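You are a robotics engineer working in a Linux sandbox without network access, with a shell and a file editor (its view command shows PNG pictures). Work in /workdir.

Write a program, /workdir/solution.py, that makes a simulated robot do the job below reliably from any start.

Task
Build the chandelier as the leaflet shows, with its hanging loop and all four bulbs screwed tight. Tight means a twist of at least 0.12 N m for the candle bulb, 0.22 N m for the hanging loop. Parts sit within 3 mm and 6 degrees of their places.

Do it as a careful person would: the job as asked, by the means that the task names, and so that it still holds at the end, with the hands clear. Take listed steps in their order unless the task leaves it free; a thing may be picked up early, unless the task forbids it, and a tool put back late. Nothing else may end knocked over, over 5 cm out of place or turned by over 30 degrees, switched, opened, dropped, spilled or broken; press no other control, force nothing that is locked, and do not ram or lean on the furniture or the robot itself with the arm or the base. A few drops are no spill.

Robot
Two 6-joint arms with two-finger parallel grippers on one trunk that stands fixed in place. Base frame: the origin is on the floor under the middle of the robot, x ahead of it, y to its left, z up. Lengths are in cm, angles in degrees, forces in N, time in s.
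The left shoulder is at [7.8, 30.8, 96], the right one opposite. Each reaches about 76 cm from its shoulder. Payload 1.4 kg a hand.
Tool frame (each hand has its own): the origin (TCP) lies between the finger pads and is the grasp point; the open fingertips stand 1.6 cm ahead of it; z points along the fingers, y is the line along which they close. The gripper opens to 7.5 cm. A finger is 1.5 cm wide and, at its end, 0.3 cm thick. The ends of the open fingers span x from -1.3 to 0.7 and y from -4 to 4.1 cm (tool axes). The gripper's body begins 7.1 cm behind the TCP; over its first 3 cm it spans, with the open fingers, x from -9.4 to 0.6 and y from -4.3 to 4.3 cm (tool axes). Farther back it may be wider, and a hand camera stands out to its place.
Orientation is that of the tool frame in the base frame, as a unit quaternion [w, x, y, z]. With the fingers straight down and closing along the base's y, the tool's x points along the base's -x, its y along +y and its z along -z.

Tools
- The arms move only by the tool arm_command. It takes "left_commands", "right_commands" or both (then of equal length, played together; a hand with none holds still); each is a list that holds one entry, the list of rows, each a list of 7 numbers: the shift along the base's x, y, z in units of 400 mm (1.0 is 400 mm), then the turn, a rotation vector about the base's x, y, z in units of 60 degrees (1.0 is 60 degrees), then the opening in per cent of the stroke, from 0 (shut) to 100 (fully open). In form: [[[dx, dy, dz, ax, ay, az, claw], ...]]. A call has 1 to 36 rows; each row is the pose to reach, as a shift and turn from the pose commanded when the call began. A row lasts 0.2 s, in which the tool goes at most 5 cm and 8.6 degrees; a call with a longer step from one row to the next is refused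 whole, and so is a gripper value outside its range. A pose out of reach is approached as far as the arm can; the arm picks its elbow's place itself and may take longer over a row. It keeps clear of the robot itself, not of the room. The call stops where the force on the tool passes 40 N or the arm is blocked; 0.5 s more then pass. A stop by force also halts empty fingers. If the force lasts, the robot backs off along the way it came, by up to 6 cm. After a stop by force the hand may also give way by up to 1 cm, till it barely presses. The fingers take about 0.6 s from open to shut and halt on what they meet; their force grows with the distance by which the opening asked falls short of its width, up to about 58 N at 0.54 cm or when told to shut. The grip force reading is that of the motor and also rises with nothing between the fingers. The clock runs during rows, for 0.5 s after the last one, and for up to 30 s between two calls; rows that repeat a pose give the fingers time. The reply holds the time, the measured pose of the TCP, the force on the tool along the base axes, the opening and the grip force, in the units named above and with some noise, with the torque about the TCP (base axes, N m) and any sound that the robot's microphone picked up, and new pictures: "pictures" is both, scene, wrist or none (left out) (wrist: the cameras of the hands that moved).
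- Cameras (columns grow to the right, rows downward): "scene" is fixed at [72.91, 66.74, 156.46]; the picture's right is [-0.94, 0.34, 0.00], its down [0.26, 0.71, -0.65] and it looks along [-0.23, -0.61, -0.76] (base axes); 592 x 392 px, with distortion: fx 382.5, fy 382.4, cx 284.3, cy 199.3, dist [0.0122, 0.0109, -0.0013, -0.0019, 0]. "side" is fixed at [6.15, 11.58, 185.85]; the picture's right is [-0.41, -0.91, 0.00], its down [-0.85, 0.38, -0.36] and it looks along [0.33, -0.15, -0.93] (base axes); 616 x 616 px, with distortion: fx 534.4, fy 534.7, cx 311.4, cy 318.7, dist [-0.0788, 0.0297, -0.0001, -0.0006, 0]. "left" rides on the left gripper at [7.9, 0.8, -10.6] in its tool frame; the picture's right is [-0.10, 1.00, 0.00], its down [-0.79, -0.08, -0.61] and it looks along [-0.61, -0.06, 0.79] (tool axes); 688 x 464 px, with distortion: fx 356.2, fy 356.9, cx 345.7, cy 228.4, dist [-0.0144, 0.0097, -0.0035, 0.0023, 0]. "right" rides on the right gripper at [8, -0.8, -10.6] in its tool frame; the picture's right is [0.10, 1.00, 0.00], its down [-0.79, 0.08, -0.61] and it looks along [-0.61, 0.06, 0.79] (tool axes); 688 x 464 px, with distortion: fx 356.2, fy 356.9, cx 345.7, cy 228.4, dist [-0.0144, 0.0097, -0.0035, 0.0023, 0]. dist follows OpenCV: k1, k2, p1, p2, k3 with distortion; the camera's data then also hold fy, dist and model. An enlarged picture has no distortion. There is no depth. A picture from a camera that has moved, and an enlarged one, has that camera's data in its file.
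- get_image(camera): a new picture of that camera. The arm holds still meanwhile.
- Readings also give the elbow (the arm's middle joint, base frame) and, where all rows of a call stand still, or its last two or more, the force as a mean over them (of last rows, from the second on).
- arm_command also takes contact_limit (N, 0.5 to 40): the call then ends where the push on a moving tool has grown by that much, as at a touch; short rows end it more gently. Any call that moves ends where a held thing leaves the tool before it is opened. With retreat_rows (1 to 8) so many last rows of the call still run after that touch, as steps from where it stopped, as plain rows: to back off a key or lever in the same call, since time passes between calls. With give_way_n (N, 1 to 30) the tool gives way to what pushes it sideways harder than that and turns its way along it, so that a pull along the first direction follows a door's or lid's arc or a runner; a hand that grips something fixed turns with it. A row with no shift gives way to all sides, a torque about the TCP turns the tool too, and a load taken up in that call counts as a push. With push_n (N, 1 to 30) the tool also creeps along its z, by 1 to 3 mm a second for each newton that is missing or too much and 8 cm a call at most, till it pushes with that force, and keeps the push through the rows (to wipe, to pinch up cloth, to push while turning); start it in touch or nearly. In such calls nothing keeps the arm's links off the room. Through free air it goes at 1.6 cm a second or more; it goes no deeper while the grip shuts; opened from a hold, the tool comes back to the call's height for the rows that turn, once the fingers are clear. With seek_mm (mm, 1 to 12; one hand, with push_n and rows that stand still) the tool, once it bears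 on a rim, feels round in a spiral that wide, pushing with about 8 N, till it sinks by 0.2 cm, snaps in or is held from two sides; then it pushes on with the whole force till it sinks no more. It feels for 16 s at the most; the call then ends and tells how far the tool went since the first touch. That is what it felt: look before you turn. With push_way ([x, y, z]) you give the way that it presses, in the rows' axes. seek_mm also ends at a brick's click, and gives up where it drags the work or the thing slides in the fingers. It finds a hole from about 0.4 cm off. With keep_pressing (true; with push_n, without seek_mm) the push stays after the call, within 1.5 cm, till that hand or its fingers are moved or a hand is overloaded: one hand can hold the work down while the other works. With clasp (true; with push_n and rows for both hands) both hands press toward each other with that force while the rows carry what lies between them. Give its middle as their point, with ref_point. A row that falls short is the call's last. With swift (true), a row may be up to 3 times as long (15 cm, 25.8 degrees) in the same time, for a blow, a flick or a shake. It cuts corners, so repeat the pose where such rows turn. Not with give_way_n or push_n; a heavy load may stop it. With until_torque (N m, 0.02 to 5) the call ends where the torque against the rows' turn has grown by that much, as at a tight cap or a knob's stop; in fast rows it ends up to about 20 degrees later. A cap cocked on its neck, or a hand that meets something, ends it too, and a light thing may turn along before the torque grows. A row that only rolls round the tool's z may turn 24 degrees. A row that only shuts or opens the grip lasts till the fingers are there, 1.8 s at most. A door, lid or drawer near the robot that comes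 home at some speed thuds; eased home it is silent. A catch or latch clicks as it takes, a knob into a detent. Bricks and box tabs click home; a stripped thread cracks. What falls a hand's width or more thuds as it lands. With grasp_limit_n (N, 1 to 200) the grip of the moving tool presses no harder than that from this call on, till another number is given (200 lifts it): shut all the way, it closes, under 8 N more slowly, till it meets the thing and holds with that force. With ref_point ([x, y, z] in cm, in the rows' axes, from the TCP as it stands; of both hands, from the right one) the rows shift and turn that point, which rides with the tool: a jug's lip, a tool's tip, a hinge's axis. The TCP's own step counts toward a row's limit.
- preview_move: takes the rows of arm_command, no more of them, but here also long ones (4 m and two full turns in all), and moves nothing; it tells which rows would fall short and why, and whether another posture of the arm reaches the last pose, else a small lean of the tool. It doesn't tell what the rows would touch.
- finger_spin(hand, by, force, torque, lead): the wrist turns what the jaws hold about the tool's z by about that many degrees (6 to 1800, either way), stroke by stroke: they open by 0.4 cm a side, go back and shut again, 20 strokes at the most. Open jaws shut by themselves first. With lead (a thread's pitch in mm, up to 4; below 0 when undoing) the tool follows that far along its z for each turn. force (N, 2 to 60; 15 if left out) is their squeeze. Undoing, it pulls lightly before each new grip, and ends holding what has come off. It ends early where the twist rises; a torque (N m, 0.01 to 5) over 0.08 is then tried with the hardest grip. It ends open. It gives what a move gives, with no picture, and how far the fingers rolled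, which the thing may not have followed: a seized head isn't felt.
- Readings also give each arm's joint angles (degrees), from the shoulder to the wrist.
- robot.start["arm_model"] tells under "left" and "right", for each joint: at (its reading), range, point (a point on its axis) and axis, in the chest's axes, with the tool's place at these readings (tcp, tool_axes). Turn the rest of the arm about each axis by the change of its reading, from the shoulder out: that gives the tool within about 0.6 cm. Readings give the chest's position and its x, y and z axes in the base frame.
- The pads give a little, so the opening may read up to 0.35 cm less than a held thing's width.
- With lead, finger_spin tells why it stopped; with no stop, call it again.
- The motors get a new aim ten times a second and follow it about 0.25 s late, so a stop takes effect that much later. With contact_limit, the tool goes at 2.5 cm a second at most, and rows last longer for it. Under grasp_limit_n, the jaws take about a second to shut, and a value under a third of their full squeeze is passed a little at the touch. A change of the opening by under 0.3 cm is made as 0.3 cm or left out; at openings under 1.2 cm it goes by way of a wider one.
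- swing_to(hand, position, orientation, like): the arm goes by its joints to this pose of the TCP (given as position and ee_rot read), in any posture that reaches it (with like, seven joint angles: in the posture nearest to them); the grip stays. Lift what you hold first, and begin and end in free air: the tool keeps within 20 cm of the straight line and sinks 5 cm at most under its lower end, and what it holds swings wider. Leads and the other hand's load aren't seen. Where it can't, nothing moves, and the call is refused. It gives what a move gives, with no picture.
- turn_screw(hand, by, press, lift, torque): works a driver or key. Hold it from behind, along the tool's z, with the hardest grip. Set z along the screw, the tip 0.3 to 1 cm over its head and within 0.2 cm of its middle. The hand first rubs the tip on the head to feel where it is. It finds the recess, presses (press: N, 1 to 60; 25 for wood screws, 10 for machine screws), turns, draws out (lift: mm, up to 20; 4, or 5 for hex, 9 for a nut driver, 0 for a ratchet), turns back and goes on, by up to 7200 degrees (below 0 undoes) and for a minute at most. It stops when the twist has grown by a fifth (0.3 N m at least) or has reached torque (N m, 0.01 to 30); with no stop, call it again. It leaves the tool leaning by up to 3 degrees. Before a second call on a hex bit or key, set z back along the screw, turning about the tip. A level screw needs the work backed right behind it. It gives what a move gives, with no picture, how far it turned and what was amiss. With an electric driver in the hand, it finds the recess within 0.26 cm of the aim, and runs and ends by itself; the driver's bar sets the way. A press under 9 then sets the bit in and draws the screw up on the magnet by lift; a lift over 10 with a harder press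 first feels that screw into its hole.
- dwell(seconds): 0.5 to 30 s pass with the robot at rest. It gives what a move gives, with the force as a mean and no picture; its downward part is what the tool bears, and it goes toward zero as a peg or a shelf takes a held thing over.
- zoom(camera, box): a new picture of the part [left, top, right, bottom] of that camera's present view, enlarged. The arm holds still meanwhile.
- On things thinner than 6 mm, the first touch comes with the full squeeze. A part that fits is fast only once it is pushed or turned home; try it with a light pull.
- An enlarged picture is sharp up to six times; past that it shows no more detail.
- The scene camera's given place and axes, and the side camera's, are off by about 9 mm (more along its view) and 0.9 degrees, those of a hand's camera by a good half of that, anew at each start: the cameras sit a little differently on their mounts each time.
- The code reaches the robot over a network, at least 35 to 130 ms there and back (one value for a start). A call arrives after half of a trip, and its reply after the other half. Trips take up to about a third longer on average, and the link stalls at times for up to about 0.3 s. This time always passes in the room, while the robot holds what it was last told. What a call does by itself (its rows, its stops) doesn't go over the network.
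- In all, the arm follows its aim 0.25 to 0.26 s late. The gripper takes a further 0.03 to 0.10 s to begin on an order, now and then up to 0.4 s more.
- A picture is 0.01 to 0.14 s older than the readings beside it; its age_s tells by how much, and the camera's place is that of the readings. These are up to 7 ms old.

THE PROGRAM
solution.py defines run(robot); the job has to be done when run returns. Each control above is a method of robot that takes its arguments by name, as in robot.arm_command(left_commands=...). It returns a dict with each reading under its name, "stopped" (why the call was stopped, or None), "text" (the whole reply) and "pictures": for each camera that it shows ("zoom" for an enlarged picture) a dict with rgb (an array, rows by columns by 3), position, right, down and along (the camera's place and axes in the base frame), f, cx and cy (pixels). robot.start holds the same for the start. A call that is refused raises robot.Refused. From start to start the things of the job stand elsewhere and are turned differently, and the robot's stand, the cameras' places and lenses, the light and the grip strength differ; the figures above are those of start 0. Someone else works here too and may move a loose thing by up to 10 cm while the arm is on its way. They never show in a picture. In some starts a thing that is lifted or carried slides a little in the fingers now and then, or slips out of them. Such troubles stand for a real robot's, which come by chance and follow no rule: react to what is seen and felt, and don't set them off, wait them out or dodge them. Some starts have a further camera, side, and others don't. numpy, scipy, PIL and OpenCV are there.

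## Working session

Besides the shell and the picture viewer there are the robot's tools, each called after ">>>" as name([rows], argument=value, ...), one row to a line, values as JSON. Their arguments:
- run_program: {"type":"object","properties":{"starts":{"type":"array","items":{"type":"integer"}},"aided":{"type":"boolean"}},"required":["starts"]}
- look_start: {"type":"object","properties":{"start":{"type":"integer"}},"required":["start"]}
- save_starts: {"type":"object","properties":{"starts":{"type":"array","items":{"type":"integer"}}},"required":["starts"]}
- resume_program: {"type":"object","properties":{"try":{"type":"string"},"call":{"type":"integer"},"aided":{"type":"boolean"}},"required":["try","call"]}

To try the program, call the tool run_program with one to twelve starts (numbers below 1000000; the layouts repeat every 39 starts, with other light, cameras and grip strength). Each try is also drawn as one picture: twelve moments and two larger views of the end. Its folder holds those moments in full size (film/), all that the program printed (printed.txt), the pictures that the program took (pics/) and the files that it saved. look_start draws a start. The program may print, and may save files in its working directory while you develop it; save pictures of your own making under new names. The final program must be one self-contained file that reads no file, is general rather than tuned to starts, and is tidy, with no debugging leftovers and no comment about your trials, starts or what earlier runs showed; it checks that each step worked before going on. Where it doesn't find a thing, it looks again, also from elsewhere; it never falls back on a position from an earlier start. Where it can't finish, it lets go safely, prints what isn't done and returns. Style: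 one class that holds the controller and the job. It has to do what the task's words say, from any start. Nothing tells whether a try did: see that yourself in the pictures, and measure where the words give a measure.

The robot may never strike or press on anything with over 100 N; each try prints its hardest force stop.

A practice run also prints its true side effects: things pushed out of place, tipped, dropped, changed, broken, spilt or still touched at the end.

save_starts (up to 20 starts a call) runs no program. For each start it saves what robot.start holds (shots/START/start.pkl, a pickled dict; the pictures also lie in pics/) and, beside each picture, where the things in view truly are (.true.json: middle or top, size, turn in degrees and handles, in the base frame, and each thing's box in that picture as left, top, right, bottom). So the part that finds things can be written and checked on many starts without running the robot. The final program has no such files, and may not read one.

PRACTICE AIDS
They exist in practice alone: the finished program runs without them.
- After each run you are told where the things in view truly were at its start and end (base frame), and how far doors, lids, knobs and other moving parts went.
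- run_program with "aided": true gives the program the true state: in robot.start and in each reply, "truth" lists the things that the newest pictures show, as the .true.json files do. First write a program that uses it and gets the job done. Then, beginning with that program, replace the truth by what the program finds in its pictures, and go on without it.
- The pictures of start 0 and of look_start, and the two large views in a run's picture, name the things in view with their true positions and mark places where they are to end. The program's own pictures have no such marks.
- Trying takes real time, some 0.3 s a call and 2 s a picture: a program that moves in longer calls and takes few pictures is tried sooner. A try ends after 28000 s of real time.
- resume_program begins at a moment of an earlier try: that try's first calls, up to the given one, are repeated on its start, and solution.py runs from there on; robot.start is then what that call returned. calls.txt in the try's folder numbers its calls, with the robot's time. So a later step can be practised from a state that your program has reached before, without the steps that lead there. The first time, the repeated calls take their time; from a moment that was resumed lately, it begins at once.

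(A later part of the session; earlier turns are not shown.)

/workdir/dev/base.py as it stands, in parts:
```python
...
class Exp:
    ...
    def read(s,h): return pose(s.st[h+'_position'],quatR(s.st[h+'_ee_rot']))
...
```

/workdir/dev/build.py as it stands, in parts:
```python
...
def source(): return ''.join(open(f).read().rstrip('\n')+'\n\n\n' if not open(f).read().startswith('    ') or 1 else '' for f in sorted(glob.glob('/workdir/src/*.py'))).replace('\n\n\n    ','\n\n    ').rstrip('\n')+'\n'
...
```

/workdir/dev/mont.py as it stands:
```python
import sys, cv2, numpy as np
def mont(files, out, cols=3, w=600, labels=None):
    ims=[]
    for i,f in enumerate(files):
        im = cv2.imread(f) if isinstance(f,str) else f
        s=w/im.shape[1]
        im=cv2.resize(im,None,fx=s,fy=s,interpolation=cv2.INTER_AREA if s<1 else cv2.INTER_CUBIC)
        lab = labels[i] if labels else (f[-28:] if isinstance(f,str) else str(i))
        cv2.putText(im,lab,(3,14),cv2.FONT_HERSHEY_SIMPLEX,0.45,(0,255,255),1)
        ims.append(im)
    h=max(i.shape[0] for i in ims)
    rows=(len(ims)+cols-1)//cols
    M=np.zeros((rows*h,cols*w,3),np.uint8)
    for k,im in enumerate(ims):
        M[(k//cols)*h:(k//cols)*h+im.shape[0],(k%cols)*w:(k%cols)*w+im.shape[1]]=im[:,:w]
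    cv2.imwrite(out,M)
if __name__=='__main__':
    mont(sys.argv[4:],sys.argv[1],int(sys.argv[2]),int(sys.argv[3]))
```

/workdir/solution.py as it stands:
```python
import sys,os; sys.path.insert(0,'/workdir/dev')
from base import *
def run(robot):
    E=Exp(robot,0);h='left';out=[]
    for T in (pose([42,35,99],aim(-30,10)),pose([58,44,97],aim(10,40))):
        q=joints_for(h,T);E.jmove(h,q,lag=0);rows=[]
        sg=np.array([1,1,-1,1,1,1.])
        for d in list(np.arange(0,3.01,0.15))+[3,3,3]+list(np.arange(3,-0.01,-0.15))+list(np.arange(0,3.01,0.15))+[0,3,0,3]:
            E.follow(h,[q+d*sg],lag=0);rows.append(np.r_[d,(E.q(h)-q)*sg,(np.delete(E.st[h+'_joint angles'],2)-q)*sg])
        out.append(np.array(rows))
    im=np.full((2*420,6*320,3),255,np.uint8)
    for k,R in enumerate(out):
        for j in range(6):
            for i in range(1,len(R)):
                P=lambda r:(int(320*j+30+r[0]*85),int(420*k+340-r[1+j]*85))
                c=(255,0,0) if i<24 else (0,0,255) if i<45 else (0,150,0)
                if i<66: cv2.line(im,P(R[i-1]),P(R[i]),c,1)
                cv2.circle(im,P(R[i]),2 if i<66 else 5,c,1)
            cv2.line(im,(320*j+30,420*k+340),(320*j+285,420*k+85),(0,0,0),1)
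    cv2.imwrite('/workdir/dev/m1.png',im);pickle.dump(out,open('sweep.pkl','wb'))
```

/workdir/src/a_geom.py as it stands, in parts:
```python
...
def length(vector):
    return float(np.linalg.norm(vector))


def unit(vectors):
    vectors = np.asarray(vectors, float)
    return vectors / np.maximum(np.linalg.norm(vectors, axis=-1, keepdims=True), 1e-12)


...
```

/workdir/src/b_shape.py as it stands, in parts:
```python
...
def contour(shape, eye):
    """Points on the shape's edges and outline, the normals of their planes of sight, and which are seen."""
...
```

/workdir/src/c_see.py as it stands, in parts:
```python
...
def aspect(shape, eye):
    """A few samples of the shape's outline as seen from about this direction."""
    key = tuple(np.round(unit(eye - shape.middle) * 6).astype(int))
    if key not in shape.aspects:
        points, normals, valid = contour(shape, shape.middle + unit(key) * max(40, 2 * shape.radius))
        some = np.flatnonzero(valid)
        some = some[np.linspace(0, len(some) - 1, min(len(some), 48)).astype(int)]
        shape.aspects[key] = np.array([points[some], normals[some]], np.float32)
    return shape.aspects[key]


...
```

```bash
cd /workdir; cat src/f_map.py dev/v1.py dev/build.py
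```

```text
# ---------------------------------------------------------------- finding things

SLACK = np.array([0.05, 0.05, 0.05, 0.08, 0.08, 0.08])
TILE = 16.0


def camera_pose(hand, joints, errors, play):
    return true_tool(hand, joints, errors, play) @ nudge(MOUNT[hand], errors[15:])


def camera_slopes(view, errors):
    """The camera's pose for a view by the arm's errors, and how it changes with each of them."""
    frame = camera_pose(view.hand, view.joints, errors, view.play)
    changed = [camera_pose(view.hand, view.joints, errors + 1e-3 * step, view.play) for step in np.eye(len(errors))]
    turns = np.array(changed)[:, :3, :3] @ frame[:3, :3].T
    shifts = np.array(changed)[:, :3, 3] - frame[:3, 3]
    return frame, np.c_[shifts, np.degrees(turns[:, (2, 0, 1), (1, 2, 0)])].T / 1e-3


def block_view(view, things):
    """Tell a view what may hide things from it."""
    view.blockers = [Record(shape=hand_shape(view.opening), frame=view.frame @ inverse(view.mount))] + list(things)


def register(view, things, covariance):
    """Move a view's camera, as far as its covariance allows, till the known things lie on their edges."""
    block_view(view, things)
    drawings = [(item, outline(view, item.shape, item.frame, item)) for item in things]
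    if sum(len(drawn.pixels) for _, drawn in drawings) < 30:
        return
    points = np.vstack([carry(item.frame, drawn.points) for item, drawn in drawings])
    drawn = Record(pixels=project(view, points)[0], across=np.vstack([drawn.across for _, drawn in drawings]))
    start, prior = view.frame, np.linalg.inv(covariance)

    def pull_toward(offset, weight):
        lever = -leverage(view, points, drawn.across, view.frame[:3, 3])
        weighted = lever.T * weight
        step = np.linalg.solve(prior + weighted @ lever, weighted @ offset - prior @ gap(view.frame, start))
        view.frame = nudge(view.frame, step)
        drawn.pixels = project(view, points)[0]

    lever = leverage(view, points, drawn.across, start[:3, 3])
    reach = np.clip(4 * np.sqrt(((lever @ covariance) * lever).sum(1).mean()), 14, 90)
    shrink, centre, choices = 3 if reach > 30 else 2, drawn.pixels.mean(0), []
    for angle in np.arange(-int(reach / 18), int(reach / 18) + 1) * 1.6:
        spin = turn(Z * angle)[:2, :2]
        turned = Record(pixels=(drawn.pixels - centre) @ spin.T + centre, across=drawn.across @ spin.T)
        shift, score = slide(view, turned, reach, shrink)
        choices.append((score, turned.pixels + shift))
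    target = max(choices, key=lambda choice: choice[0])[1]
    for _ in range(2):
        pull_toward(((target - drawn.pixels) * drawn.across).sum(1), 5 / len(points))
    for pixels in (9, 7, 6, 5, 4, 4, 3, 3, 2, 2):
        offset, weight = snap(view, drawn, pixels)
        pull_toward(offset, weight / pixels ** 2)


def trace(view, things, play=0):
    """Note in a view where it shows the edges of the things, and how well; each may be off by play pixels."""
    block_view(view, things)
    view.traces = []
    for item in things:
        drawn = outline(view, item.shape, item.frame, item)
        if drawn.share > 0.15 and len(drawn.pixels) >= 12 and drawn.scale > 4.5:
            if play:
                drawn.pixels += slide(view, drawn, play, 1)[0]
            offset, weight = snap(view, drawn, 2.5)
            view.traces.append(Record(item=item, points=drawn.points, across=drawn.across, weight=weight,
                                      lines=(drawn.pixels * drawn.across).sum(1) + offset,
                                      support=support(view, drawn), share=drawn.share * min(1, drawn.scale / 9)))


def rate(views, things):
    """Rate each thing by the support that it has over the views."""
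    for item in things:
        traces = [(t.support, t.share) for view in views for t in view.traces if t.item is item]
        supports, shares = np.reshape(traces, (-1, 2)).T
        item.sightings = shares.sum()
        item.rating = supports @ shares / (shares.sum() + 0.05)


def adjust(views, things, errors, rounds=3):
    """Bring the arms' errors, the views' cameras and the things' places into agreement with the traced edges.

    Returns the covariance of each arm's errors."""
    count = len(ERROR_MEAN)
    arms = {hand: np.arange(count) + count * k for k, hand in enumerate(SIDE)}
    places = {id(item): 2 * count + 6 * len(views) + 3 * k + np.arange(3) for k, item in enumerate(things)}
    size = 2 * count + 6 * len(views) + 3 * len(things)
    for later in range(rounds):
        stiffness, pull = np.eye(size) * 1e-2, np.zeros(size)

        def add(index, lever, weight, miss):
            stiffness[np.ix_(index, index)] += (lever.T * weight) @ lever
            pull[index] += (lever.T * weight) @ miss

        for hand, index in arms.items():
            add(index, np.eye(count), ERROR_SPREAD ** -2, ERROR_MEAN - errors[hand])
        for k, view in enumerate(views):
            camera = 2 * count + 6 * k + np.arange(6)
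            expected, slopes = camera_slopes(view, errors[view.hand])
            miss = gap(view.frame, expected)
            doubt = 1 + np.mean((miss / SLACK) ** 2) / 4 * (later > 0)
            add(np.r_[arms[view.hand], camera], np.c_[slopes, -np.eye(6)], SLACK ** -2 / doubt, miss)
            for t in view.traces:
                if id(t.item) in places and t.support > 0.15:
                    points = carry(t.item.frame, t.points)
                    miss = t.lines - (project(view, points)[0] * t.across).sum(1)
                    own = leverage(view, points, t.across, t.item.frame[:3, 3])[:, (0, 1, 5)]
                    own[:, 2] *= not is_round(t.item.kind, t.item.frame)
                    weight = t.weight * min(1, 40 / len(points)) / (1 + (miss / 1.5) ** 2)
                    lever = np.c_[-leverage(view, points, t.across, view.frame[:3, 3]), own]
                    add(np.r_[camera, places[id(t.item)]], lever, weight, miss)
        step = np.linalg.solve(stiffness, pull)
        for hand, index in arms.items():
            errors[hand] = errors[hand] + step[index]
        for k, view in enumerate(views):
            view.frame = nudge(view.frame, step[2 * count + 6 * k:][:6])
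        for item in things:
            x, y, yaw = step[places[id(item)]]
            item.frame = nudge(item.frame, np.array([x, y, 0, 0, 0, yaw]))
    held = np.linalg.inv(stiffness[:size - 3 * len(things), :size - 3 * len(things)])
    return {hand: held[np.ix_(index, index)] for hand, index in arms.items()}


def open_field(view):
    """A view's edges at about five pixels a cm, without those on or next to its blockers."""
    shrink = 2 if view.frame[2, 3] > TABLE + 26 else 3
    field = edge_field(view, shrink)
    v, u = np.mgrid[0:view.size[1]:6, 0:view.size[0]:6] + 2.5
    rays = np.c_[(np.c_[u.ravel(), v.ravel()] - view.centre) / view.f, np.ones(u.size)]
    free = in_sight(view, carry(view.frame, rays * 150), border=-6).reshape(u.shape).astype(np.float32)
    free = cv2.resize(cv2.erode(free, np.ones((3, 3))), None, fx=6 / shrink, fy=6 / shrink)
    return field * free[:field.shape[0], :field.shape[1], None], shrink


def wood_share(view, points):
    """The share of the points in a view's picture that lie on the table's colour."""
    pixels = project(view, points[in_sight(view, points)])[0]
    return sample(wood(view), pixels[None] / 4).mean() if len(pixels) > 3 else 0.0


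def looks_right(view, item):
    """Whether a thing has the table around it and the lightness of its kind, or is too hidden to tell."""
    drawn = outline(view, item.shape, item.frame, item)
    if drawn.share < 0.4:
        return True
    around = ring(item.shape.radius + 2, 0, 24)[:, :3] + np.r_[middle_of(item)[:2], TABLE]
    light = tones(view)[..., 0]
    table = np.median(light[2::4, 2::4][wood(view)[:light.shape[0] // 4, :light.shape[1] // 4] > 0.5])
    inside = np.median(sample(light, (drawn.pixels - 0.3 * drawn.scale * drawn.across)[None]))
    item.tone = inside / table
    item.wood = wood_share(view, around)
    return item.wood > 0.25 and item.kind.tone[0] < item.tone < item.kind.tone[1]


def guesses(views, wanted, centres, least):
    """Likely poses for the wanted (kind, rest) pairs in the tiles around the centres, where no blocker is."""
    fields = [open_field(view) for view in views]
    busy = [cv2.GaussianBlur(field[..., 0], (0, 0), 6) for field, _ in fields]
    grid = np.c_[np.mgrid[-TILE / 2:TILE / 2:0.5, -TILE / 2:TILE / 2:0.5].reshape(2, -1).T, np.zeros(int(2 * TILE) ** 2)]
    found = []
    for centre in centres:
        centre = np.r_[centre[:2], TABLE]
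        useful, worth = [], np.zeros(len(grid), bool)
        for view, (field, shrink), edges in zip(views, fields, busy):
            ray = centre - view.frame[:3, 3]
            pixels = project(view, centre + grid + 1.5 * Z)[0][None]
            lively = sample(edges, pixels / shrink, cv2.BORDER_CONSTANT)[0] > 0.06
            on_wood = sample(wood(view), pixels / 4, cv2.BORDER_CONSTANT).mean()
            if length(ray) < 66 and -ray[2] > 0.5 * length(ray) and lively.any() and on_wood > 0.1:
                useful.append((on_wood / length(ray), view, field, shrink))
                worth |= lively
        useful = sorted(useful, key=lambda entry: -entry[0])[:4]
        for sort, rest in wanted if useful else ():
            step = min(15, 45 / sort.shape.radius)
            yaws = [0] if is_round(sort, rest) else np.arange(0, sort.period if rest[2, 2] > 0.95 else 360, step)
            frames = [pose(centre, turn(Z * yaw)) @ rest for yaw in yaws]
            scores = []
            for frame in frames:
                value, sight = sum(np.array(evidence(*entry[1:], sort.shape, frame, grid[worth])) for entry in useful)
                scores.append(value / (sight + 0.3) * (sight > 0.45))
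            scores, shifts = np.array(scores), grid[worth]
            for _ in range(3):
                turned, shifted = np.unravel_index(scores.argmax(), scores.shape)
                if scores[turned, shifted] > least:
                    found.append(thing(sort, pose(shifts[shifted]) @ frames[turned]))
                    found[-1].rating = found[-1].first = scores[turned, shifted]
                    scores[:, np.linalg.norm(shifts - shifts[shifted], axis=1) < 2.5] = 0
    return found


def discover(views, things, wanted, centres, least):
    """Things of the wanted (kind, rest) pairs that the views show besides the known ones, the best first."""
    for view in views:
        block_view(view, things)
    rough = guesses(views, wanted, centres, 0.45 * least)
    found = []
    for item in sorted(rough, key=lambda item: -item.rating):
        if sum(other.kind is item.kind for other in found) < item.kind.count + 2:
            good = [view for view in views if in_sight(view, middle_of(item)[None], border=-20)[0]]
            good = sorted(good, key=lambda view: length(view.frame[:3, 3] - middle_of(item)))[:4]
            item.frame = fit(good, item.shape, item.frame, ON_TABLE, (0.5, 0.4, 0.3, 0.2, 0.15))
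            drawings = [outline(view, item.shape, item.frame) for view in good]
            shares = sum(drawn.share for drawn in drawings)
            item.rating = sum(support(view, d) * d.share for view, d in zip(good, drawings)) / max(shares, 0.8)
            item.sightings, item.views = shares, good
            if item.rating > least and all(looks_right(view, item) for view in good[:1]):
                found.append(item)
    kept = []
    for item in sorted(found, key=lambda item: -item.rating * item.shape.radius ** 0.2):
        if all(overlap(item, other) < 0.35 for other in list(things) + kept):
            alike = [outline(view, item.shape, item.frame).share for view in item.views]
            for view in item.views:
                view.blockers += [Record(shape=other.shape, frame=other.frame) for other in kept]
            if sum(outline(view, item.shape, item.frame).share for view in item.views) > 0.65 * sum(alike):
                kept.append(item)
            for view in item.views:
                block_view(view, things)
    return kept


import sys,pickle,time,json
from build import source
exec(source())
from mont import mont
np.set_printoptions(precision=2,suppress=True,linewidth=170)
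NAMES={'chandelier hub':HUB,'chandelier arm':ARM,'candle cup':CUP,'candle sleeve':SLEEVE,'hub cover':COVER,'oak column':COLUMN,'brass collar':COLLAR}
def truth(s):
    T={}
    for ss in (s%39,s%39+39):
      for c in ('side','scene','left','right'):
        for t in json.load(open(f'/workdir/shots/{ss}/pics/000_{c}.true.json'))['things']: T[t['name'],tuple(t['centre'])]=t
    out=[]
    for t in T.values():
        fr=pose([*t['centre'][:2],t['foot_top_z'][0]],turn(Z*t['yaw']));out.append(thing(NAMES[t['name']],fr@pose([-4.95,0,0]) if t['name']=='chandelier arm' else fr))
    return out
def draw(view,things,label=True):
    im=view.rgb[:,:,::-1].copy()
    for t in things:
        d=outline(view,t.shape,t.frame,t)
        for p in d.pixels: cv2.circle(im,tuple(np.round(p*16).astype(int)),12,(0,255,0),-1,cv2.LINE_AA,4)
        if len(d.pixels) and label: cv2.putText(im,f'{t.kind.name.split()[-1]} {support(view,d):.2f}',tuple(d.pixels.max(0).astype(int)),0,0.5,(0,0,255),1)
    return im
def load(s):
    out,_=pickle.load(open(f'../runs/020_start{s}/survey.pkl','rb'));V=[]
    for o in out:
        v=view_of(o['pic']);v.hand=o['h'];v.joints=joints_for(v.hand,v.frame@inverse(MOUNT[v.hand]));v.play=o['play'];v.opening=o['op'];v.mount=MOUNT[v.hand];V.append(v)
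    return V
CENTRES=[np.array([x,y]) for x in np.arange(24,80,TILE) for y in np.arange(-64,70,TILE)]
def survey(s,verbose=0):
    V=load(s);errors={h:ERROR_MEAN.copy() for h in SIDE};cov={h:np.diag(ERROR_SPREAD**2) for h in SIDE};things=[];views=[];T=truth(s)
    for k,v in enumerate(V):
        t0=time.process_time();v.frame,sl=camera_slopes(v,errors[v.hand]);f0=v.frame;v.mount=nudge(MOUNT[v.hand],errors[v.hand][15:])
        register(v,things,sl@cov[v.hand]@sl.T+np.diag((3*SLACK)**2));trace(v,things,7);views.append(v);g=gap(v.frame,f0);t1=time.process_time()
        cov=adjust(views,things,errors);rate(views,things);t2=time.process_time()
        for t in things:
            if t.rating<0.33 and verbose: print('     drop',t.kind.name,middle_of(t),round(t.rating,2))
        things=[t for t in things if t.rating>=0.33]
        wanted=[(q,r) for q in AT_START for r in q.rests if sum(t.kind is q for t in things)<q.count]
        new=discover([v],things,wanted,CENTRES,0.48) if wanted else [];t3=time.process_time();things+=new;trace(v,things,7);cov=adjust(views,things,errors,2)
        if verbose:
          print(k,g,'sup',np.round(np.mean([t.support for t in v.traces] or [0]),2),len(v.traces),'time',np.round([t1-t0,t2-t1,t3-t2],1))
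          for t in new:
            d=min([length(middle_of(t)-middle_of(u)) for u in T if u.kind is t.kind] or [-1]);print('     new',t.kind.name,middle_of(t),'first %.2f rating %.2f share %.2f tone %.2f wood %.2f  d %.1f'%(t.first,t.rating,t.sightings,getattr(t,'tone',-1),getattr(t,'wood',-1),d))
        v.pic=draw(v,things);v.maps={}
    t0=time.process_time()
    for play in(5,0):
        for v in views: trace(v,things,play);v.maps={}
        adjust(views,things,errors)
    rate(views,things)
    for t in things:
        if t.rating<0.33: print('     late drop',t.kind.name,middle_of(t),round(t.rating,2))
    things=[t for t in things if t.rating>=0.33]
    wanted=[(q,r) for q in AT_START for r in q.rests if sum(t.kind is q for t in things)<q.count]
    new=discover(views,things,wanted,CENTRES,0.3) if wanted else [];things+=new
    for t in new: print('     late new',t.kind.name,middle_of(t),round(t.rating,2))
    print(s,'final',time.process_time()-t0,[(q.name,q.count-sum(t.kind is q for t in things)) for q in AT_START if sum(t.kind is q for t in things)!=q.count])
    print('  ',' '.join(f'{t.kind.name.split()[-1]}:{t.rating:.2f}/{t.sightings:.0f}' for t in sorted(things,key=lambda t:t.kind.name)))
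    A,B=[],[]
    for t in things:
        c=[u for u in T if u.kind is t.kind]
        if c: A.append(t.frame[:2,3]);B.append(min(c,key=lambda u:length(u.frame[:3,3]-t.frame[:3,3])).frame[:2,3])
    A,B=np.array(A),np.array(B);a,b=A-A.mean(0),B-B.mean(0);an=np.degrees(np.arctan2((a[:,0]*b[:,1]-a[:,1]*b[:,0]).sum(),(a*b).sum()));print('   shift',(B-A).mean(0),'turn %.2f'%an,'res',np.linalg.norm(a@turn(Z*an)[:2,:2].T-b,axis=1))
    k=np.array([gap(v.frame,camera_slopes(v,errors[v.hand])[0]) for v in views]);print('   kin',np.abs(k).max(0),k.std(0))
    for v in views: block_view(v,things);v.pic=draw(v,things);v.maps={}
    return views,things,errors,T
if __name__=='__main__':
  for s in sys.argv[2:]:
    views,things,errors,T=survey(int(s),int(sys.argv[1]))
    pickle.dump(([Record(**{k:x for k,x in vars(v).items() if k not in('pic','blockers','traces','maps')}) for v in views],[(t.kind.name,t.frame) for t in things],errors),open(f'/tmp/map{s}.pkl','wb'))
    mont([v.pic for v in views],'m1.png',5,390)
import glob,sys
def source(): return ''.join(open(f).read().rstrip('\n')+'\n\n\n' if not open(f).read().startswith('    ') or 1 else '' for f in sorted(glob.glob('/workdir/src/*.py'))).replace('\n\n\n    ','\n\n    ').rstrip('\n')+'\n'
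if __name__=='__main__': open('/workdir/solution.py','w').write(source())
```

```bash
cd /workdir; cat dev/base.py; cat dev/e14.py; cat dev/mont.py; cat dev/sd1.py
```

```text
import sys,pickle,json,time,traceback
sys.path.insert(0,'/workdir/dev')
for _f in ('a_geom','b_shape','c_see','d_arm'): exec(open(f'/workdir/src_old/{_f}.py').read())
np.set_printoptions(precision=2,suppress=True,linewidth=170)
CAL,MOUNT=pickle.load(open('/workdir/dev/CAL.pkl','rb'))
LAG=np.array([0.22,0.55,0.5,0.3,0.13,0.3])
def quatR(q): return Rotation.from_quat([q[1],q[2],q[3],q[0]]).as_matrix()
class Exp:
    def __init__(s,robot,start):
        s.r=robot;s.st=dict(robot.start);s.log=[];s.err={h:CAL[start,h] for h in SIDE}
        s.claw={h:s.st[h+'_opening']/7.5*100 for h in SIDE};s.aimed={h:s.read(h) for h in SIDE};s.play={h:0. for h in SIDE};s.n=0
        s.side={h:np.zeros(6) for h in SIDE}
    def call(s,name,tag='',**k):
        r=getattr(s.r,name)(**k);s.n+=1
        s.st.update({a:b for a,b in r.items() if a!='pictures'})
        s.log.append(dict(n=s.n,name=name,tag=tag,args=k,reply=r,state={a:b for a,b in s.st.items() if a not in ('pictures','arm_model','text')},play=dict(s.play)))
        return r
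    def save(s): pickle.dump(s.log,open('log.pkl','wb'))
    def read(s,h): return pose(s.st[h+'_position'],quatR(s.st[h+'_ee_rot']))
    def q(s,h): return joints_for(h,s.read(h))
    def tool(s,h): return true_tool(h,s.q(h),s.err[h],s.play[h])
    def follow(s,h,Q,claw=None,hold=0,lag=1.0,**k):
        Q=np.array(Q);q0=s.q(h);side=s.side[h].copy();C=[];ref=q0.copy()
        for q in Q:
            mv=np.abs(q-ref)>0.04;side=np.where(mv,np.sign(q-ref),side);ref=np.where(mv,q,ref);C.append(q+lag*LAG*side)
        s.side[h]=side;s.play[h]=side[0]
        if claw is not None: s.claw[h]=claw
        T=[];prev=s.aimed[h]
        for t in links(h,np.array(C))[3]:
            g=gap(t,prev);n=int(np.ceil(max(length(g[:3])/4.8,length(g[3:])/8.4,1e-9)));T+=[nudge(prev,g*(i+1)/n) for i in range(n)];prev=t
        T+=[T[-1]]*hold
        while T:
            part,T=T[:36],T[36:]
            rows=[[*(gap(t,s.aimed[h])/([40]*3+[60]*3)).tolist(),float(s.claw[h])] for t in part]
            r=s.call('arm_command',**{h+'_commands':[rows]},**k)
            if r['stopped'] or 'push_n' in k or 'give_way_n' in k: s.aimed[h]=s.read(h);s.side[h]*=0;break
            s.aimed[h]=part[-1]
        return r
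    def glide(s,h,goal,step=2.0,start=None,**k):
        t0=s.tool(h) if start is None else start;g=gap(goal,t0);n=int(max(1,np.ceil(length(g[:3])/step),np.ceil(length(g[3:])/6)))
        T=np.array([nudge(t0,g*(i+1)/n) for i in range(n)]);Q=readings_for(h,T,s.err[h],0)
        d=Q[-1,0]-s.q(h)[0];pl=np.sign(d) if abs(d)>0.3 else s.play[h]
        Q=readings_for(h,T,s.err[h],pl)
        assert joint_room(Q).min()>-1.5,('limit',Q[-1],joint_room(Q))
        return s.follow(h,Q,**k)
    def jmove(s,h,goal,**k):
        q0=s.q(h);q1=readings_for(h,goal,s.err[h],0) if np.ndim(goal)==2 else goal
        assert joint_room(q1)>-1,('limit',q1)
        T=links(h,q0+(q1-q0)*np.linspace(0,1,21)[:,None])[3];g=np.array([gap(b,a) for a,b in zip(T,T[1:])])
        n=int(np.ceil(max(np.linalg.norm(g[:,:3],axis=1).max()*20/3.5,np.linalg.norm(g[:,3:],axis=1).max()*20/7,1)))
        return s.follow(h,q0+(q1-q0)*(np.arange(1,n+1)/n)[:,None],**k)
    def grip(s,h,claw,n=1,**k):
        s.claw[h]=claw;return s.call('arm_command',**{h+'_commands':[[[0,0,0,0,0,0,float(claw)]]*n]},**k)
    def view(s,h,tag='',at=None,half=4):
        if at is None: p=s.call('get_image',tag,camera=h)['pictures'][h]
        else:
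            cam=s.tool(h)@nudge(MOUNT[h],s.err[h][15:]);l=carry(inverse(cam),at);u=np.array([345.7,228.4])+356.2*l[:2]/l[2];a=np.array([688/464,1])*half*356.2/l[2]
            a=np.minimum(a,[344,232]);u=np.clip(u,a,[688,464]-a)
            p=s.call('zoom',tag,camera=h,box=[int(round(x)) for x in np.r_[u-a,u+a]])['pictures']['zoom']
        v=view_of(p);v.tool=true_tool(h,joints_for(h,v.frame@inverse(MOUNT[h])),s.err[h],s.play[h]);v.frame=v.tool@nudge(MOUNT[h],s.err[h][15:]);s.log[-1]['cam']=v.frame;s.log[-1]['tool']=v.tool
        return v
    def fixed(s,c,at,half,tag=''):
        p=s.cams[c];v=view_of(p);u,z=project(v,np.array(at,float));a=v.size/v.size[1]*half*v.f/z;u=np.clip(u,a,v.size-a)
        return s.call('zoom',tag,camera=c,box=[int(round(x)) for x in np.r_[u-a,u+a]])['pictures']['zoom']
    def say(s,h,msg,goal=None):
        st=s.st;print(s.n,msg,'t',st['t'],'p',s.tool(h)[:3,3] if goal is None else gap(s.tool(h),goal),'F',st[h+'_force'],'op',st[h+'_opening'],st[h+'_grasp_force'],st['stopped'] or '',*[l for l in st['text'].split('\n') if l and not l.strip().startswith(('left_','right_','chest','t:','left joints','right joints'))])
def runner(go,start):
    def run(robot):
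        E=Exp(robot,start);E.cams=pickle.load(open(f'/workdir/shots/{start}/start.pkl','rb'))['pictures']
        try: go(E)
        finally: E.save()
    return run
exec(open('/workdir/dev/shapes0.py').read())
P=dict(P0);P.update(json.load(open('/workdir/dev/P2.json')));P.update({k:v for k,v in json.load(open('/workdir/dev/P.json')).items() if k.startswith('cup')});P['cupZ']=0.75
S=shapes(P)
def hand_blocker(tool,op):
    w=op/2-0.15
    f=[hull([(x,s*(w+y),z) for x,y,z in[(-0.8,0,1.7),(0.9,0,1.7),(0.9,0.7,1.7),(-0.8,0.7,1.7),(0.9,0,-7),(0.9,3.3,-7),(-9.5,0,-5.3),(-9.5,3,-5.3),(0.9,1.2,-1.3)]]) for s in(1,-1)]
    return Record(shape=union(*f,hull(list(itertools.product((-9.6,0.8),(-7,7),(-6.3,-12))))),frame=tool)
def fit(views,shape,frame,spread,coarse=0,turns=[(0,0,0)],mid=(0,0,0),reaches=(0.25,0.2,0.15,0.1,0.1,0.06,0.06,0.04,0.04)):
    f0=frame.copy();W=np.diag(np.array(spread,float)**-2) if np.ndim(spread)==1 else spread
    if coarse:
        v=views[0];best=None
        for tv in turns:
            fr=frame@pose(mid)@pose(axes=frame[:3,:3].T@turn(tv)@frame[:3,:3])@pose(-np.array(mid,float))
            d=outline(v,shape,fr);px=v.f/d.depth.mean();sh,sc=slide(v,d,coarse*px,max(1,int(px/8)))
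            J=leverage(v,carry(fr,d.points),d.across,fr[:3,3])[:,:3];fr=nudge(fr,np.r_[np.linalg.solve(J.T@J/px**2*20+W[:3,:3],J.T@(d.across@sh)/px**2*20),0,0,0])
            if best is None or sc>best[0]: best=(sc,fr)
        frame=f0=best[1]
    for rc in reaches:
        H=W.copy();g=-W@gap(frame,f0);ws=[]
        for v in views:
            d=outline(v,shape,frame)
            if len(d.pixels)<8: continue
            px=v.f/d.depth.mean();reach=max(1.5,rc*px);off,w=snap(v,d,reach);w=w/(1+(off/(reach*0.4))**2)**2;ws.append(w)
            J=leverage(v,carry(frame,d.points),d.across,frame[:3,3]);w=w/(reach*0.8)**2;H+=J.T@(J*w[:,None]);g+=J.T@(w*off)
        frame=nudge(frame,np.linalg.solve(H,g))
    return frame,round(float(np.concatenate(ws).mean()),2),sum(map(len,ws))
def draw(view,items,col=(0,255,0)):
    im=view.rgb[:,:,::-1].copy()
    for sh,fr in items:
        for p in outline(view,sh,fr).pixels: cv2.circle(im,tuple(np.round(p*16).astype(int)),14,col,-1,cv2.LINE_AA,4)
    return im
def look(E,h,kind,frame,spread,half,tag,mid=(0,0,0),block=(),coarse=0.6,turns=[(0,0,0)]):
    v=E.view(h,tag,carry(frame,mid),half);v.blockers=[hand_blocker(v.tool,E.st[h+'_opening'])]+[Record(shape=S[k],frame=f) for k,f in block]
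    f,sc,n=fit([v],S[kind],frame,spread,coarse,turns,mid);print('  look',tag,gap(f,frame),sc,n);cv2.imwrite(f'{E.n:03d}_{tag}.png',draw(v,[(S[kind],f)]));return f
def inhand(E,h,kind,held,spread,half,tag,mid=(0,0,0),coarse=0.3,turns=[(0,0,0)]):
    v=E.view(h,tag,carry(E.tool(h)@held,mid),half);v.frame=inverse(v.tool)@v.frame;v.blockers=[hand_blocker(np.eye(4),E.st[h+'_opening'])]
    f,sc,n=fit([v],S[kind],held,spread,coarse,turns,mid);print('  inhand',tag,gap(f,held),sc,n);cv2.imwrite(f'{E.n:03d}_{tag}.png',draw(v,[(S[kind],f)]));return f
def up(T,z): return nudge(T,np.r_[0,0,z,0,0,0])
def back(T,d): return T@pose([0,0,-d])
FLAT=[1,1,0.03,0.05,0.05,5]
def descend(E,h,G,d0=3,d1=0.5):
    "hover d0 -> d1 above G with feedback; returns the aim offset"
    E.glide(h,up(G,d0+1.5));off=np.zeros(6);prev=up(G,d0+1.5)
    for d in (d0,(d0+d1)/2,d1):
        nxt=nudge(up(G,d),off);E.glide(h,nxt,0.5,start=prev);prev=nxt;e=gap(E.tool(h),up(G,d));off-=e*0.7;print('   desc',d,e)
    return off,prev
def lying(p,d):
    d=unit(d);x=unit(np.cross(Z,d));return pose(p,np.c_[x,np.cross(d,x),d])
def bestyaw(E,h,p,tilt,yaws=np.arange(-180,180,5.),rise=4):
    m=np.minimum(joint_room(joints_for(h,poses(p,aim(yaws,tilt)))),joint_room(joints_for(h,poses(np.add(p,[0,0,rise]),aim(yaws,tilt)))));return yaws[m.argmax()],m.max()
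def settle(E,h,G,n=3,tol=0.05):
    for i in range(n):
        e=gap(E.tool(h),G)
        if length(e[:2])<tol and abs(e[2])<0.15: break
        q=joints_for(h,E.aimed[h])+(readings_for(h,G,E.err[h],E.play[h])-E.q(h));E.follow(h,[q],lag=0)
    print('   settle',i,gap(E.tool(h),G))
def tau6(E,h):
    R=E.read(h)[:3,:3];F=np.array(E.st[h+'_force']);M=np.array(E.st[h+'_torque']);return round(float((M+np.cross(R@HAND/100,F))@-R[:,2]),3)
import sys,os; sys.path.insert(0,'/workdir/dev')
from base import *
def run(robot):
    E=Exp(robot,0);h='left';out=[]
    for T in (pose([42,35,99],aim(-30,10)),pose([58,44,97],aim(10,40))):
        q=joints_for(h,T);E.jmove(h,q,lag=0);rows=[]
        sg=np.array([1,1,-1,1,1,1.])
        for d in list(np.arange(0,3.01,0.15))+[3,3,3]+list(np.arange(3,-0.01,-0.15))+list(np.arange(0,3.01,0.15))+[0,3,0,3]:
            E.follow(h,[q+d*sg],lag=0);rows.append(np.r_[d,(E.q(h)-q)*sg,(np.delete(E.st[h+'_joint angles'],2)-q)*sg])
        out.append(np.array(rows))
    im=np.full((2*420,6*320,3),255,np.uint8)
    for k,R in enumerate(out):
        for j in range(6):
            for i in range(1,len(R)):
                P=lambda r:(int(320*j+30+r[0]*85),int(420*k+340-r[1+j]*85))
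                c=(255,0,0) if i<24 else (0,0,255) if i<45 else (0,150,0)
                if i<66: cv2.line(im,P(R[i-1]),P(R[i]),c,1)
                cv2.circle(im,P(R[i]),2 if i<66 else 5,c,1)
            cv2.line(im,(320*j+30,420*k+340),(320*j+285,420*k+85),(0,0,0),1)
    cv2.imwrite('/workdir/dev/m1.png',im);pickle.dump(out,open('sweep.pkl','wb'))
import sys, cv2, numpy as np
def mont(files, out, cols=3, w=600, labels=None):
    ims=[]
    for i,f in enumerate(files):
        im = cv2.imread(f) if isinstance(f,str) else f
        s=w/im.shape[1]
        im=cv2.resize(im,None,fx=s,fy=s,interpolation=cv2.INTER_AREA if s<1 else cv2.INTER_CUBIC)
        lab = labels[i] if labels else (f[-28:] if isinstance(f,str) else str(i))
        cv2.putText(im,lab,(3,14),cv2.FONT_HERSHEY_SIMPLEX,0.45,(0,255,255),1)
        ims.append(im)
    h=max(i.shape[0] for i in ims)
    rows=(len(ims)+cols-1)//cols
    M=np.zeros((rows*h,cols*w,3),np.uint8)
    for k,im in enumerate(ims):
        M[(k//cols)*h:(k//cols)*h+im.shape[0],(k%cols)*w:(k%cols)*w+im.shape[1]]=im[:,:w]
    cv2.imwrite(out,M)
if __name__=='__main__':
    mont(sys.argv[4:],sys.argv[1],int(sys.argv[2]),int(sys.argv[3]))
from base import *
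def hand_balls(opening):
    rows=[(1.3,0.2,-0.45,0.45,2),(0.6,0.27,-1.15,0.45,3),(-0.3,0.35,-1.85,0.35,3),(-1.4,0.45,-2.8,0.25,3),(-2.8,0.75,-3.8,0,3),(-4.5,1.1,-5.6,-0.4,3),(-5.8,1.35,-8.2,-0.7,4)]
    b=[(x,s*(opening/2+r),z,r) for z,r,a,c,n in rows for x in np.linspace(a,c,n) for s in(1,-1)]
    b+=[(x,y,-8.3,1.5) for x in(-8,-5.7,-3.2,-0.9) for y in(-3,-1,1,3)]+[(-4.45,0,-11.5,3.1),(-4.45,0,-15.5,3.1),(-8.3,0,-10.2,1.6),(1,0,-12.5,.9),(3,0,-12.5,.9),(5,0,-12.5,.9),(8.3,0,-12,2.5)]
    return np.array(b)
HB=hand_balls(0)
def balls(h,q):
    u,f,w,t=links(h,q)
    c=lambda F,b:np.einsum('nij,bj->nbi',F[:,:3,:3],b[:,:3])+F[:,None,:3,3]
    WB=np.array([(3,0,-7.41,3.3),(7,0,-7.41,3.3),(0,0,0,4)]);FB=np.array([(x,0,6,4.2) for x in(0,6,12,18)])
    return np.concatenate([c(t,HB),c(w,WB),c(f,FB)],1),np.r_[HB[:,3],WB[:,3],FB[:,3]]
rng=np.random.default_rng(0);h='right'
N=60000
yaw=rng.uniform(-180,180,N);T=poses(np.c_[rng.uniform(18,58,N),rng.uniform(-55,10,N),rng.uniform(96.5,104,N)],aim(yaw,rng.uniform(-55,45,N),rng.uniform(-45,45,N)))
Q=joints_for(h,T).round();ok=joint_room(Q)>8;Q=Q[ok];B,r=balls(h,Q)
ok=((B[...,2]-r).min(1)>96.5)&((B[...,0]+r).max(1)<60)&((B[...,1]-r).min(1)>-60)&((B[...,1]+r).max(1)<15)&(Q[:,0]<75)&(Q[:,0]>-50);Q=Q[ok];print(len(Q))
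gx,gy=np.meshgrid(np.arange(18,76,4.),np.arange(-68,12,4.));G=np.c_[gx.ravel(),gy.ravel(),gx.ravel()*0+75]
blk=hand_blocker(np.eye(4),0.3);C=[];keep=[]
for q in Q[:5000]:
    t=links(h,q)[3];v=Record(frame=t@MOUNT[h],f=356.2,centre=np.array([345.7,228.4]),size=np.array([688,464]),blockers=[Record(shape=blk.shape,frame=t)])
    s=in_sight(v,G,border=25);d=G-v.frame[:3,3];dist=np.linalg.norm(d,axis=1);c=-d[:,2]/dist
    w=s*np.clip((c-0.6)/0.2,0,1)*np.clip((62-dist)/12,0,1)
    core=(G[:,0]>30)&(G[:,0]<58)&(G[:,1]>-45)
    if (w*core).sum()>28: C.append(w);keep.append(q)
C=np.array(C);Q=np.array(keep);print(len(Q))
def J(Q,cam):
    f=lambda x:true_tool(h,Q,x,1.)@(nudge(MOUNT[h],x[15:]) if cam else np.eye(4))
    T0=f(ERROR_MEAN);out=[]
    for e in np.eye(21):
        T=f(ERROR_MEAN+1e-3*e);dR=T[:,:3,:3]@T0[:,:3,:3].transpose(0,2,1)
        out.append(np.c_[T[:,:3,3]-T0[:,:3,3],np.degrees(np.c_[dR[:,2,1],dR[:,0,2],dR[:,1,0]])]/1e-3)
    return np.stack(out,-1)
Jc=J(Q,True)/np.array([.06,.06,.06,.1,.1,.1])[:,None];I=np.einsum('nki,nkj->nij',Jc,Jc)
T=poses(np.c_[rng.uniform(25,65,4000),rng.uniform(-55,10,4000),rng.uniform(75,95,4000)],aim(rng.uniform(-180,180,4000),rng.uniform(-60,70,4000)));W=joints_for(h,T);W=W[joint_room(W)>4]
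Jw=J(W,False)*np.array([1,1,1,.15,.15,.15])[:,None];M=np.einsum('nki,nkj->ij',Jw,Jw)/len(W)
def cost(Ib,Cb):
    return np.sqrt(np.einsum('...ij,ij->...',np.linalg.inv(Ib),M))*10+6*np.exp(-Cb).mean(-1)
n=10;sel=list(rng.choice(len(Q),n));I0=np.diag(ERROR_SPREAD**-2)
for it in range(5):
    for k in range(n):
        o=sel[:k]+sel[k+1:];c=cost(I0+I[o].sum(0)+I,C[o].sum(0)+C);sel[k]=c.argmin()
    print(c.min(),np.sqrt((np.linalg.inv(I0+I[sel].sum(0))*M).sum()))
print(Q[sel].astype(int).tolist());print(C[sel].sum(0).reshape(gx.shape).round().astype(int));print((links(h,Q[sel])[3]@MOUNT[h])[:,:3,3]);print(links(h,Q[sel])[3][:,:3,3]);print(np.sqrt(np.diag(np.linalg.inv(I0+I[sel].sum(0)))))
print([(C[s]*core).sum().round() for s in sel])
pickle.dump(Q[sel],open('survey.pkl','wb'))
```

```bash
cd /workdir/dev; OMP_NUM_THREADS=1 python v1.py 1 9 2>&1 | tail -60
```

```text
0 [0. 0. 0. 0. 0. 0.] sup 0.66 8 time [0.  0.  4.2]
     new hub [53.82 14.51 83.2 ] first 0.36 rating 0.65 share 1.00 tone 0.47 wood 1.00  d 0.6
     new candle bulb [27.34 -4.11 75.7 ] first 0.43 rating 0.67 share 1.00 tone 1.34 wood 0.80  d -1.0
     new brass collar [44.11 -6.12 74.8 ] first 0.42 rating 0.73 share 1.00 tone 0.75 wood 1.00  d 1.3
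     new candle sleeve [35.91 -2.3  76.6 ] first 0.51 rating 0.68 share 1.00 tone 1.13 wood 0.94  d 1.2
     new candle sleeve [25.12  9.11 76.6 ] first 0.46 rating 0.68 share 1.00 tone 1.07 wood 0.73  d 1.0
     new candle sleeve [ 54.06 -10.39  76.6 ] first 0.45 rating 0.63 share 0.87 tone 1.09 wood 0.94  d 1.3
     new candle cup [54.42  3.38 74.85] first 0.43 rating 0.60 share 1.00 tone 0.81 wood 0.87  d 0.8
     new candle cup [33.29  7.05 74.85] first 0.47 rating 0.55 share 1.00 tone 0.79 wood 1.00  d 1.0
1 [-0.08  0.11 -0.26  0.18  0.56 -0.61] sup 0.73 9 time [0.1 0.  2.5]
     new candle bulb [38.96 12.37 75.7 ] first 0.55 rating 0.50 share 0.62 tone 1.21 wood 1.00  d -1.0
2 [ 0.03  0.12 -0.28  0.07  0.11 -0.  ] sup 0.79 9 time [0.1 0.1 2.2]
3 [-0.21 -0.12  0.14  0.26  0.33 -0.45] sup 0.66 5 time [0.1 0.1 2.1]
     new rack of arms [35.06 30.02 80.4 ] first 0.38 rating 0.54 share 0.72 tone 0.54 wood 1.00  d -1.0
     new candle cup [49.87 53.86 74.85] first 0.37 rating 0.61 share 1.00 tone 0.76 wood 1.00  d 0.8
     new candle cup [37.41 52.52 74.85] first 0.35 rating 0.56 share 1.00 tone 0.84 wood 1.00  d 0.9
Traceback (most recent call last):
  File "/workdir/dev/v1.py", line 68, in <module>
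    views,things,errors,T=survey(int(s),int(sys.argv[1]))
                          ~~~~~~^^^^^^^^^^^^^^^^^^^^^^^^^
  File "/workdir/dev/v1.py", line 39, in survey
    new=discover([v],things,wanted,CENTRES,0.48) if wanted else [];t3=time.process_time();things+=new;trace(v,things,7);cov=adjust(views,things,errors,2)
        ~~~~~~~~^^^^^^^^^^^^^^^^^^^^^^^^^^^^^^^^
  File "<string>", line 884, in discover
  File "<string>", line 868, in guesses
  File "<string>", line 868, in <genexpr>
  File "<string>", line 435, in evidence
  File "<string>", line 366, in match
  File "<string>", line 315, in sample
cv2.error: OpenCV(4.12.0) /io/opencv/modules/imgproc/src/imgwarp.cpp:1703: error: (-215:Assertion failed) !_map1.empty() in function 'remap'
```

View /workdir/start0/pics/000_scene.png

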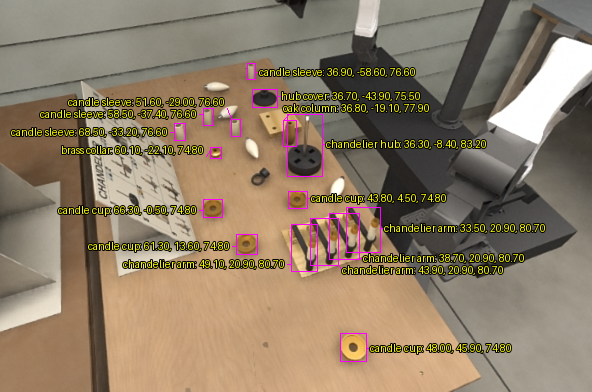

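```bash
cd /workdir/dev; cat > /tmp/d1.py <<'E'
import sys; sys.path.insert(0,'/workdir/dev')
from build import source
exec(source())
for q in AT_START:
    for key in itertools.product(range(-6,7),repeat=3):
        if 5.2<length(key)<6.9:
            p,n,v=contour(q.shape,q.shape.middle+unit(key)*max(40,2*q.shape.radius))
            if v.sum()<15: print(q.name,key,v.sum())
E
OMP_NUM_THREADS=1 python /tmp/d1.py | head -30
```

```text
candle bulb (0, 0, 6) 0
```

```bash
cd /workdir; python - <<'E'
s=open('src/c_see.py').read()
s=s.replace("""    key = tuple(np.round(unit(eye - shape.middle) * 6).astype(int))
""","""    key = tuple(np.floor(unit(eye - shape.middle) * 6) + 0.5)
""")
open('src/c_see.py','w').write(s)
E
cd dev; time OMP_NUM_THREADS=1 python v1.py 0 9 1 2 3 7 8 13 17 2>&1 | tail -80
```

```text
     late new oak column [ 31.19 -28.38  77.9 ] 0.66
9 final 11.605825478 [('candle bulb', 1)]
   collar:0.74/6 block:0.67/5 bulb:0.73/7 bulb:0.68/6 bulb:0.68/6 cup:0.66/7 cup:0.65/6 cup:0.64/5 cup:0.63/5 sleeve:0.74/8 sleeve:0.77/7 sleeve:0.76/7 sleeve:0.72/5 loop:0.47/5 hub:0.79/5 cover:0.80/4 column:0.66/3 arms:0.65/5
   shift [0.12 0.4 ] turn 0.41 res [0.07 0.03 0.05 0.05 0.07 0.05 0.07 0.1  0.11 0.14 0.16 0.1 ]
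   kin [0.04 0.06 0.04 0.1  0.11 0.12] [0.02 0.02 0.02 0.04 0.04 0.06]
1 final 3.0352467820000015 []
   collar:0.75/2 block:0.83/4 bulb:0.63/6 bulb:0.68/5 bulb:0.80/4 bulb:0.40/4 cup:0.66/6 cup:0.67/8 cup:0.63/5 cup:0.69/6 sleeve:0.76/6 sleeve:0.75/6 sleeve:0.74/4 sleeve:0.82/2 loop:0.46/5 hub:0.82/6 cover:0.81/4 column:0.67/4 arms:0.67/4
   shift [0.77 0.03] turn 0.05 res [0.16 0.07 0.05 0.26 0.07 0.02 0.09 0.13 0.12 0.11 0.06 0.15]
   kin [0.07 0.05 0.08 0.1  0.15 0.1 ] [0.03 0.02 0.03 0.05 0.05 0.04]
2 final 2.4488322059999916 []
   collar:0.72/5 block:0.80/4 bulb:0.72/8 bulb:0.68/6 bulb:0.51/7 bulb:0.50/5 cup:0.67/7 cup:0.70/4 cup:0.66/6 cup:0.67/6 sleeve:0.77/7 sleeve:0.69/5 sleeve:0.73/7 sleeve:0.77/3 loop:0.50/5 hub:0.81/6 cover:0.80/2 column:0.62/6 arms:0.67/3
   shift [-0.44 -0.13] turn -0.03 res [0.07 0.03 0.08 0.18 0.16 0.11 0.09 0.06 0.04 0.03 0.07 0.1 ]
   kin [0.06 0.03 0.04 0.11 0.1  0.11] [0.02 0.02 0.02 0.05 0.04 0.05]
3 final 2.6283907950000014 []
   collar:0.70/7 block:0.80/6 bulb:0.62/8 bulb:0.68/8 bulb:0.43/8 bulb:0.66/7 cup:0.65/7 cup:0.64/5 cup:0.63/5 cup:0.64/4 sleeve:0.71/7 sleeve:0.74/7 sleeve:0.69/6 sleeve:0.65/6 loop:0.50/7 hub:0.78/6 cover:0.78/4 column:0.64/6 arms:0.63/5
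   shift [ 0.   -0.14] turn 0.17 res [0.08 0.06 0.06 0.09 0.01 0.06 0.04 0.13 0.14 0.13 0.13 0.14]
   kin [0.05 0.06 0.05 0.1  0.12 0.14] [0.02 0.02 0.02 0.05 0.04 0.05]
7 final 9.676826906000002 [('candle bulb', 1)]
   collar:0.74/7 block:0.82/4 bulb:0.58/6 bulb:0.57/7 bulb:0.67/6 cup:0.66/7 cup:0.68/7 cup:0.65/6 cup:0.65/4 sleeve:0.69/5 sleeve:0.70/5 sleeve:0.62/5 sleeve:0.75/5 loop:0.51/7 hub:0.80/7 cover:0.81/4 column:0.65/7 arms:0.67/4
   shift [0.2  0.03] turn 0.03 res [0.03 0.09 0.04 0.05 0.04 0.07 0.09 0.08 0.11 0.05 0.07 0.07]
   kin [0.04 0.04 0.04 0.08 0.1  0.13] [0.01 0.02 0.02 0.04 0.04 0.05]
     late drop hanging loop [ 57.29 -34.8   75.07] 0.31
     late new hanging loop [ 57.27 -34.91  75.07] 0.42
8 final 7.366534010000009 []
   collar:0.77/5 block:0.88/5 bulb:0.43/6 bulb:0.58/5 bulb:0.68/4 bulb:0.67/5 cup:0.67/7 cup:0.66/5 cup:0.67/5 cup:0.66/6 sleeve:0.73/7 sleeve:0.72/5 sleeve:0.71/4 sleeve:0.72/5 loop:0.42/4 hub:0.81/7 cover:0.82/4 column:0.62/7 arms:0.67/4
   shift [ 0.24 -0.34] turn -0.09 res [0.03 0.1  0.11 0.06 0.03 0.06 0.16 0.03 0.11 0.06 0.11 0.13]
   kin [0.05 0.07 0.05 0.12 0.18 0.12] [0.02 0.03 0.03 0.06 0.06 0.05]
13 final 2.2636281350000047 []
   collar:0.73/6 block:0.88/3 bulb:0.65/5 bulb:0.47/6 bulb:0.44/8 bulb:0.55/3 cup:0.68/7 cup:0.66/5 cup:0.66/6 cup:0.66/4 sleeve:0.74/7 sleeve:0.74/6 sleeve:0.66/6 sleeve:0.74/5 loop:0.51/5 hub:0.81/6 cover:0.81/4 column:0.66/6 arms:0.67/5
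   shift [-0.09 -0.13] turn -0.13 res [0.02 0.04 0.03 0.09 0.09 0.06 0.07 0.06 0.1  0.01 0.14 0.06]
   kin [0.02 0.04 0.05 0.08 0.07 0.12] [0.01 0.02 0.02 0.04 0.04 0.05]
17 final 2.3591309800000033 []
   collar:0.74/5 block:0.84/6 bulb:0.67/7 bulb:0.65/7 bulb:0.37/5 bulb:0.42/5 cup:0.66/6 cup:0.65/8 cup:0.66/7 cup:0.64/6 sleeve:0.74/7 sleeve:0.76/7 sleeve:0.71/5 sleeve:0.77/4 loop:0.56/7 hub:0.80/7 cover:0.81/4 column:0.64/6 arms:0.66/5
   shift [-0.1   0.08] turn 0.03 res [0.04 0.05 0.06 0.03 0.05 0.05 0.05 0.09 0.05 0.13 0.17 0.14]
   kin [0.03 0.06 0.06 0.14 0.08 0.16] [0.02 0.03 0.02 0.06 0.04 0.06]
real	4m15.831s
user	4m15.499s
sys	0m1.114s
```

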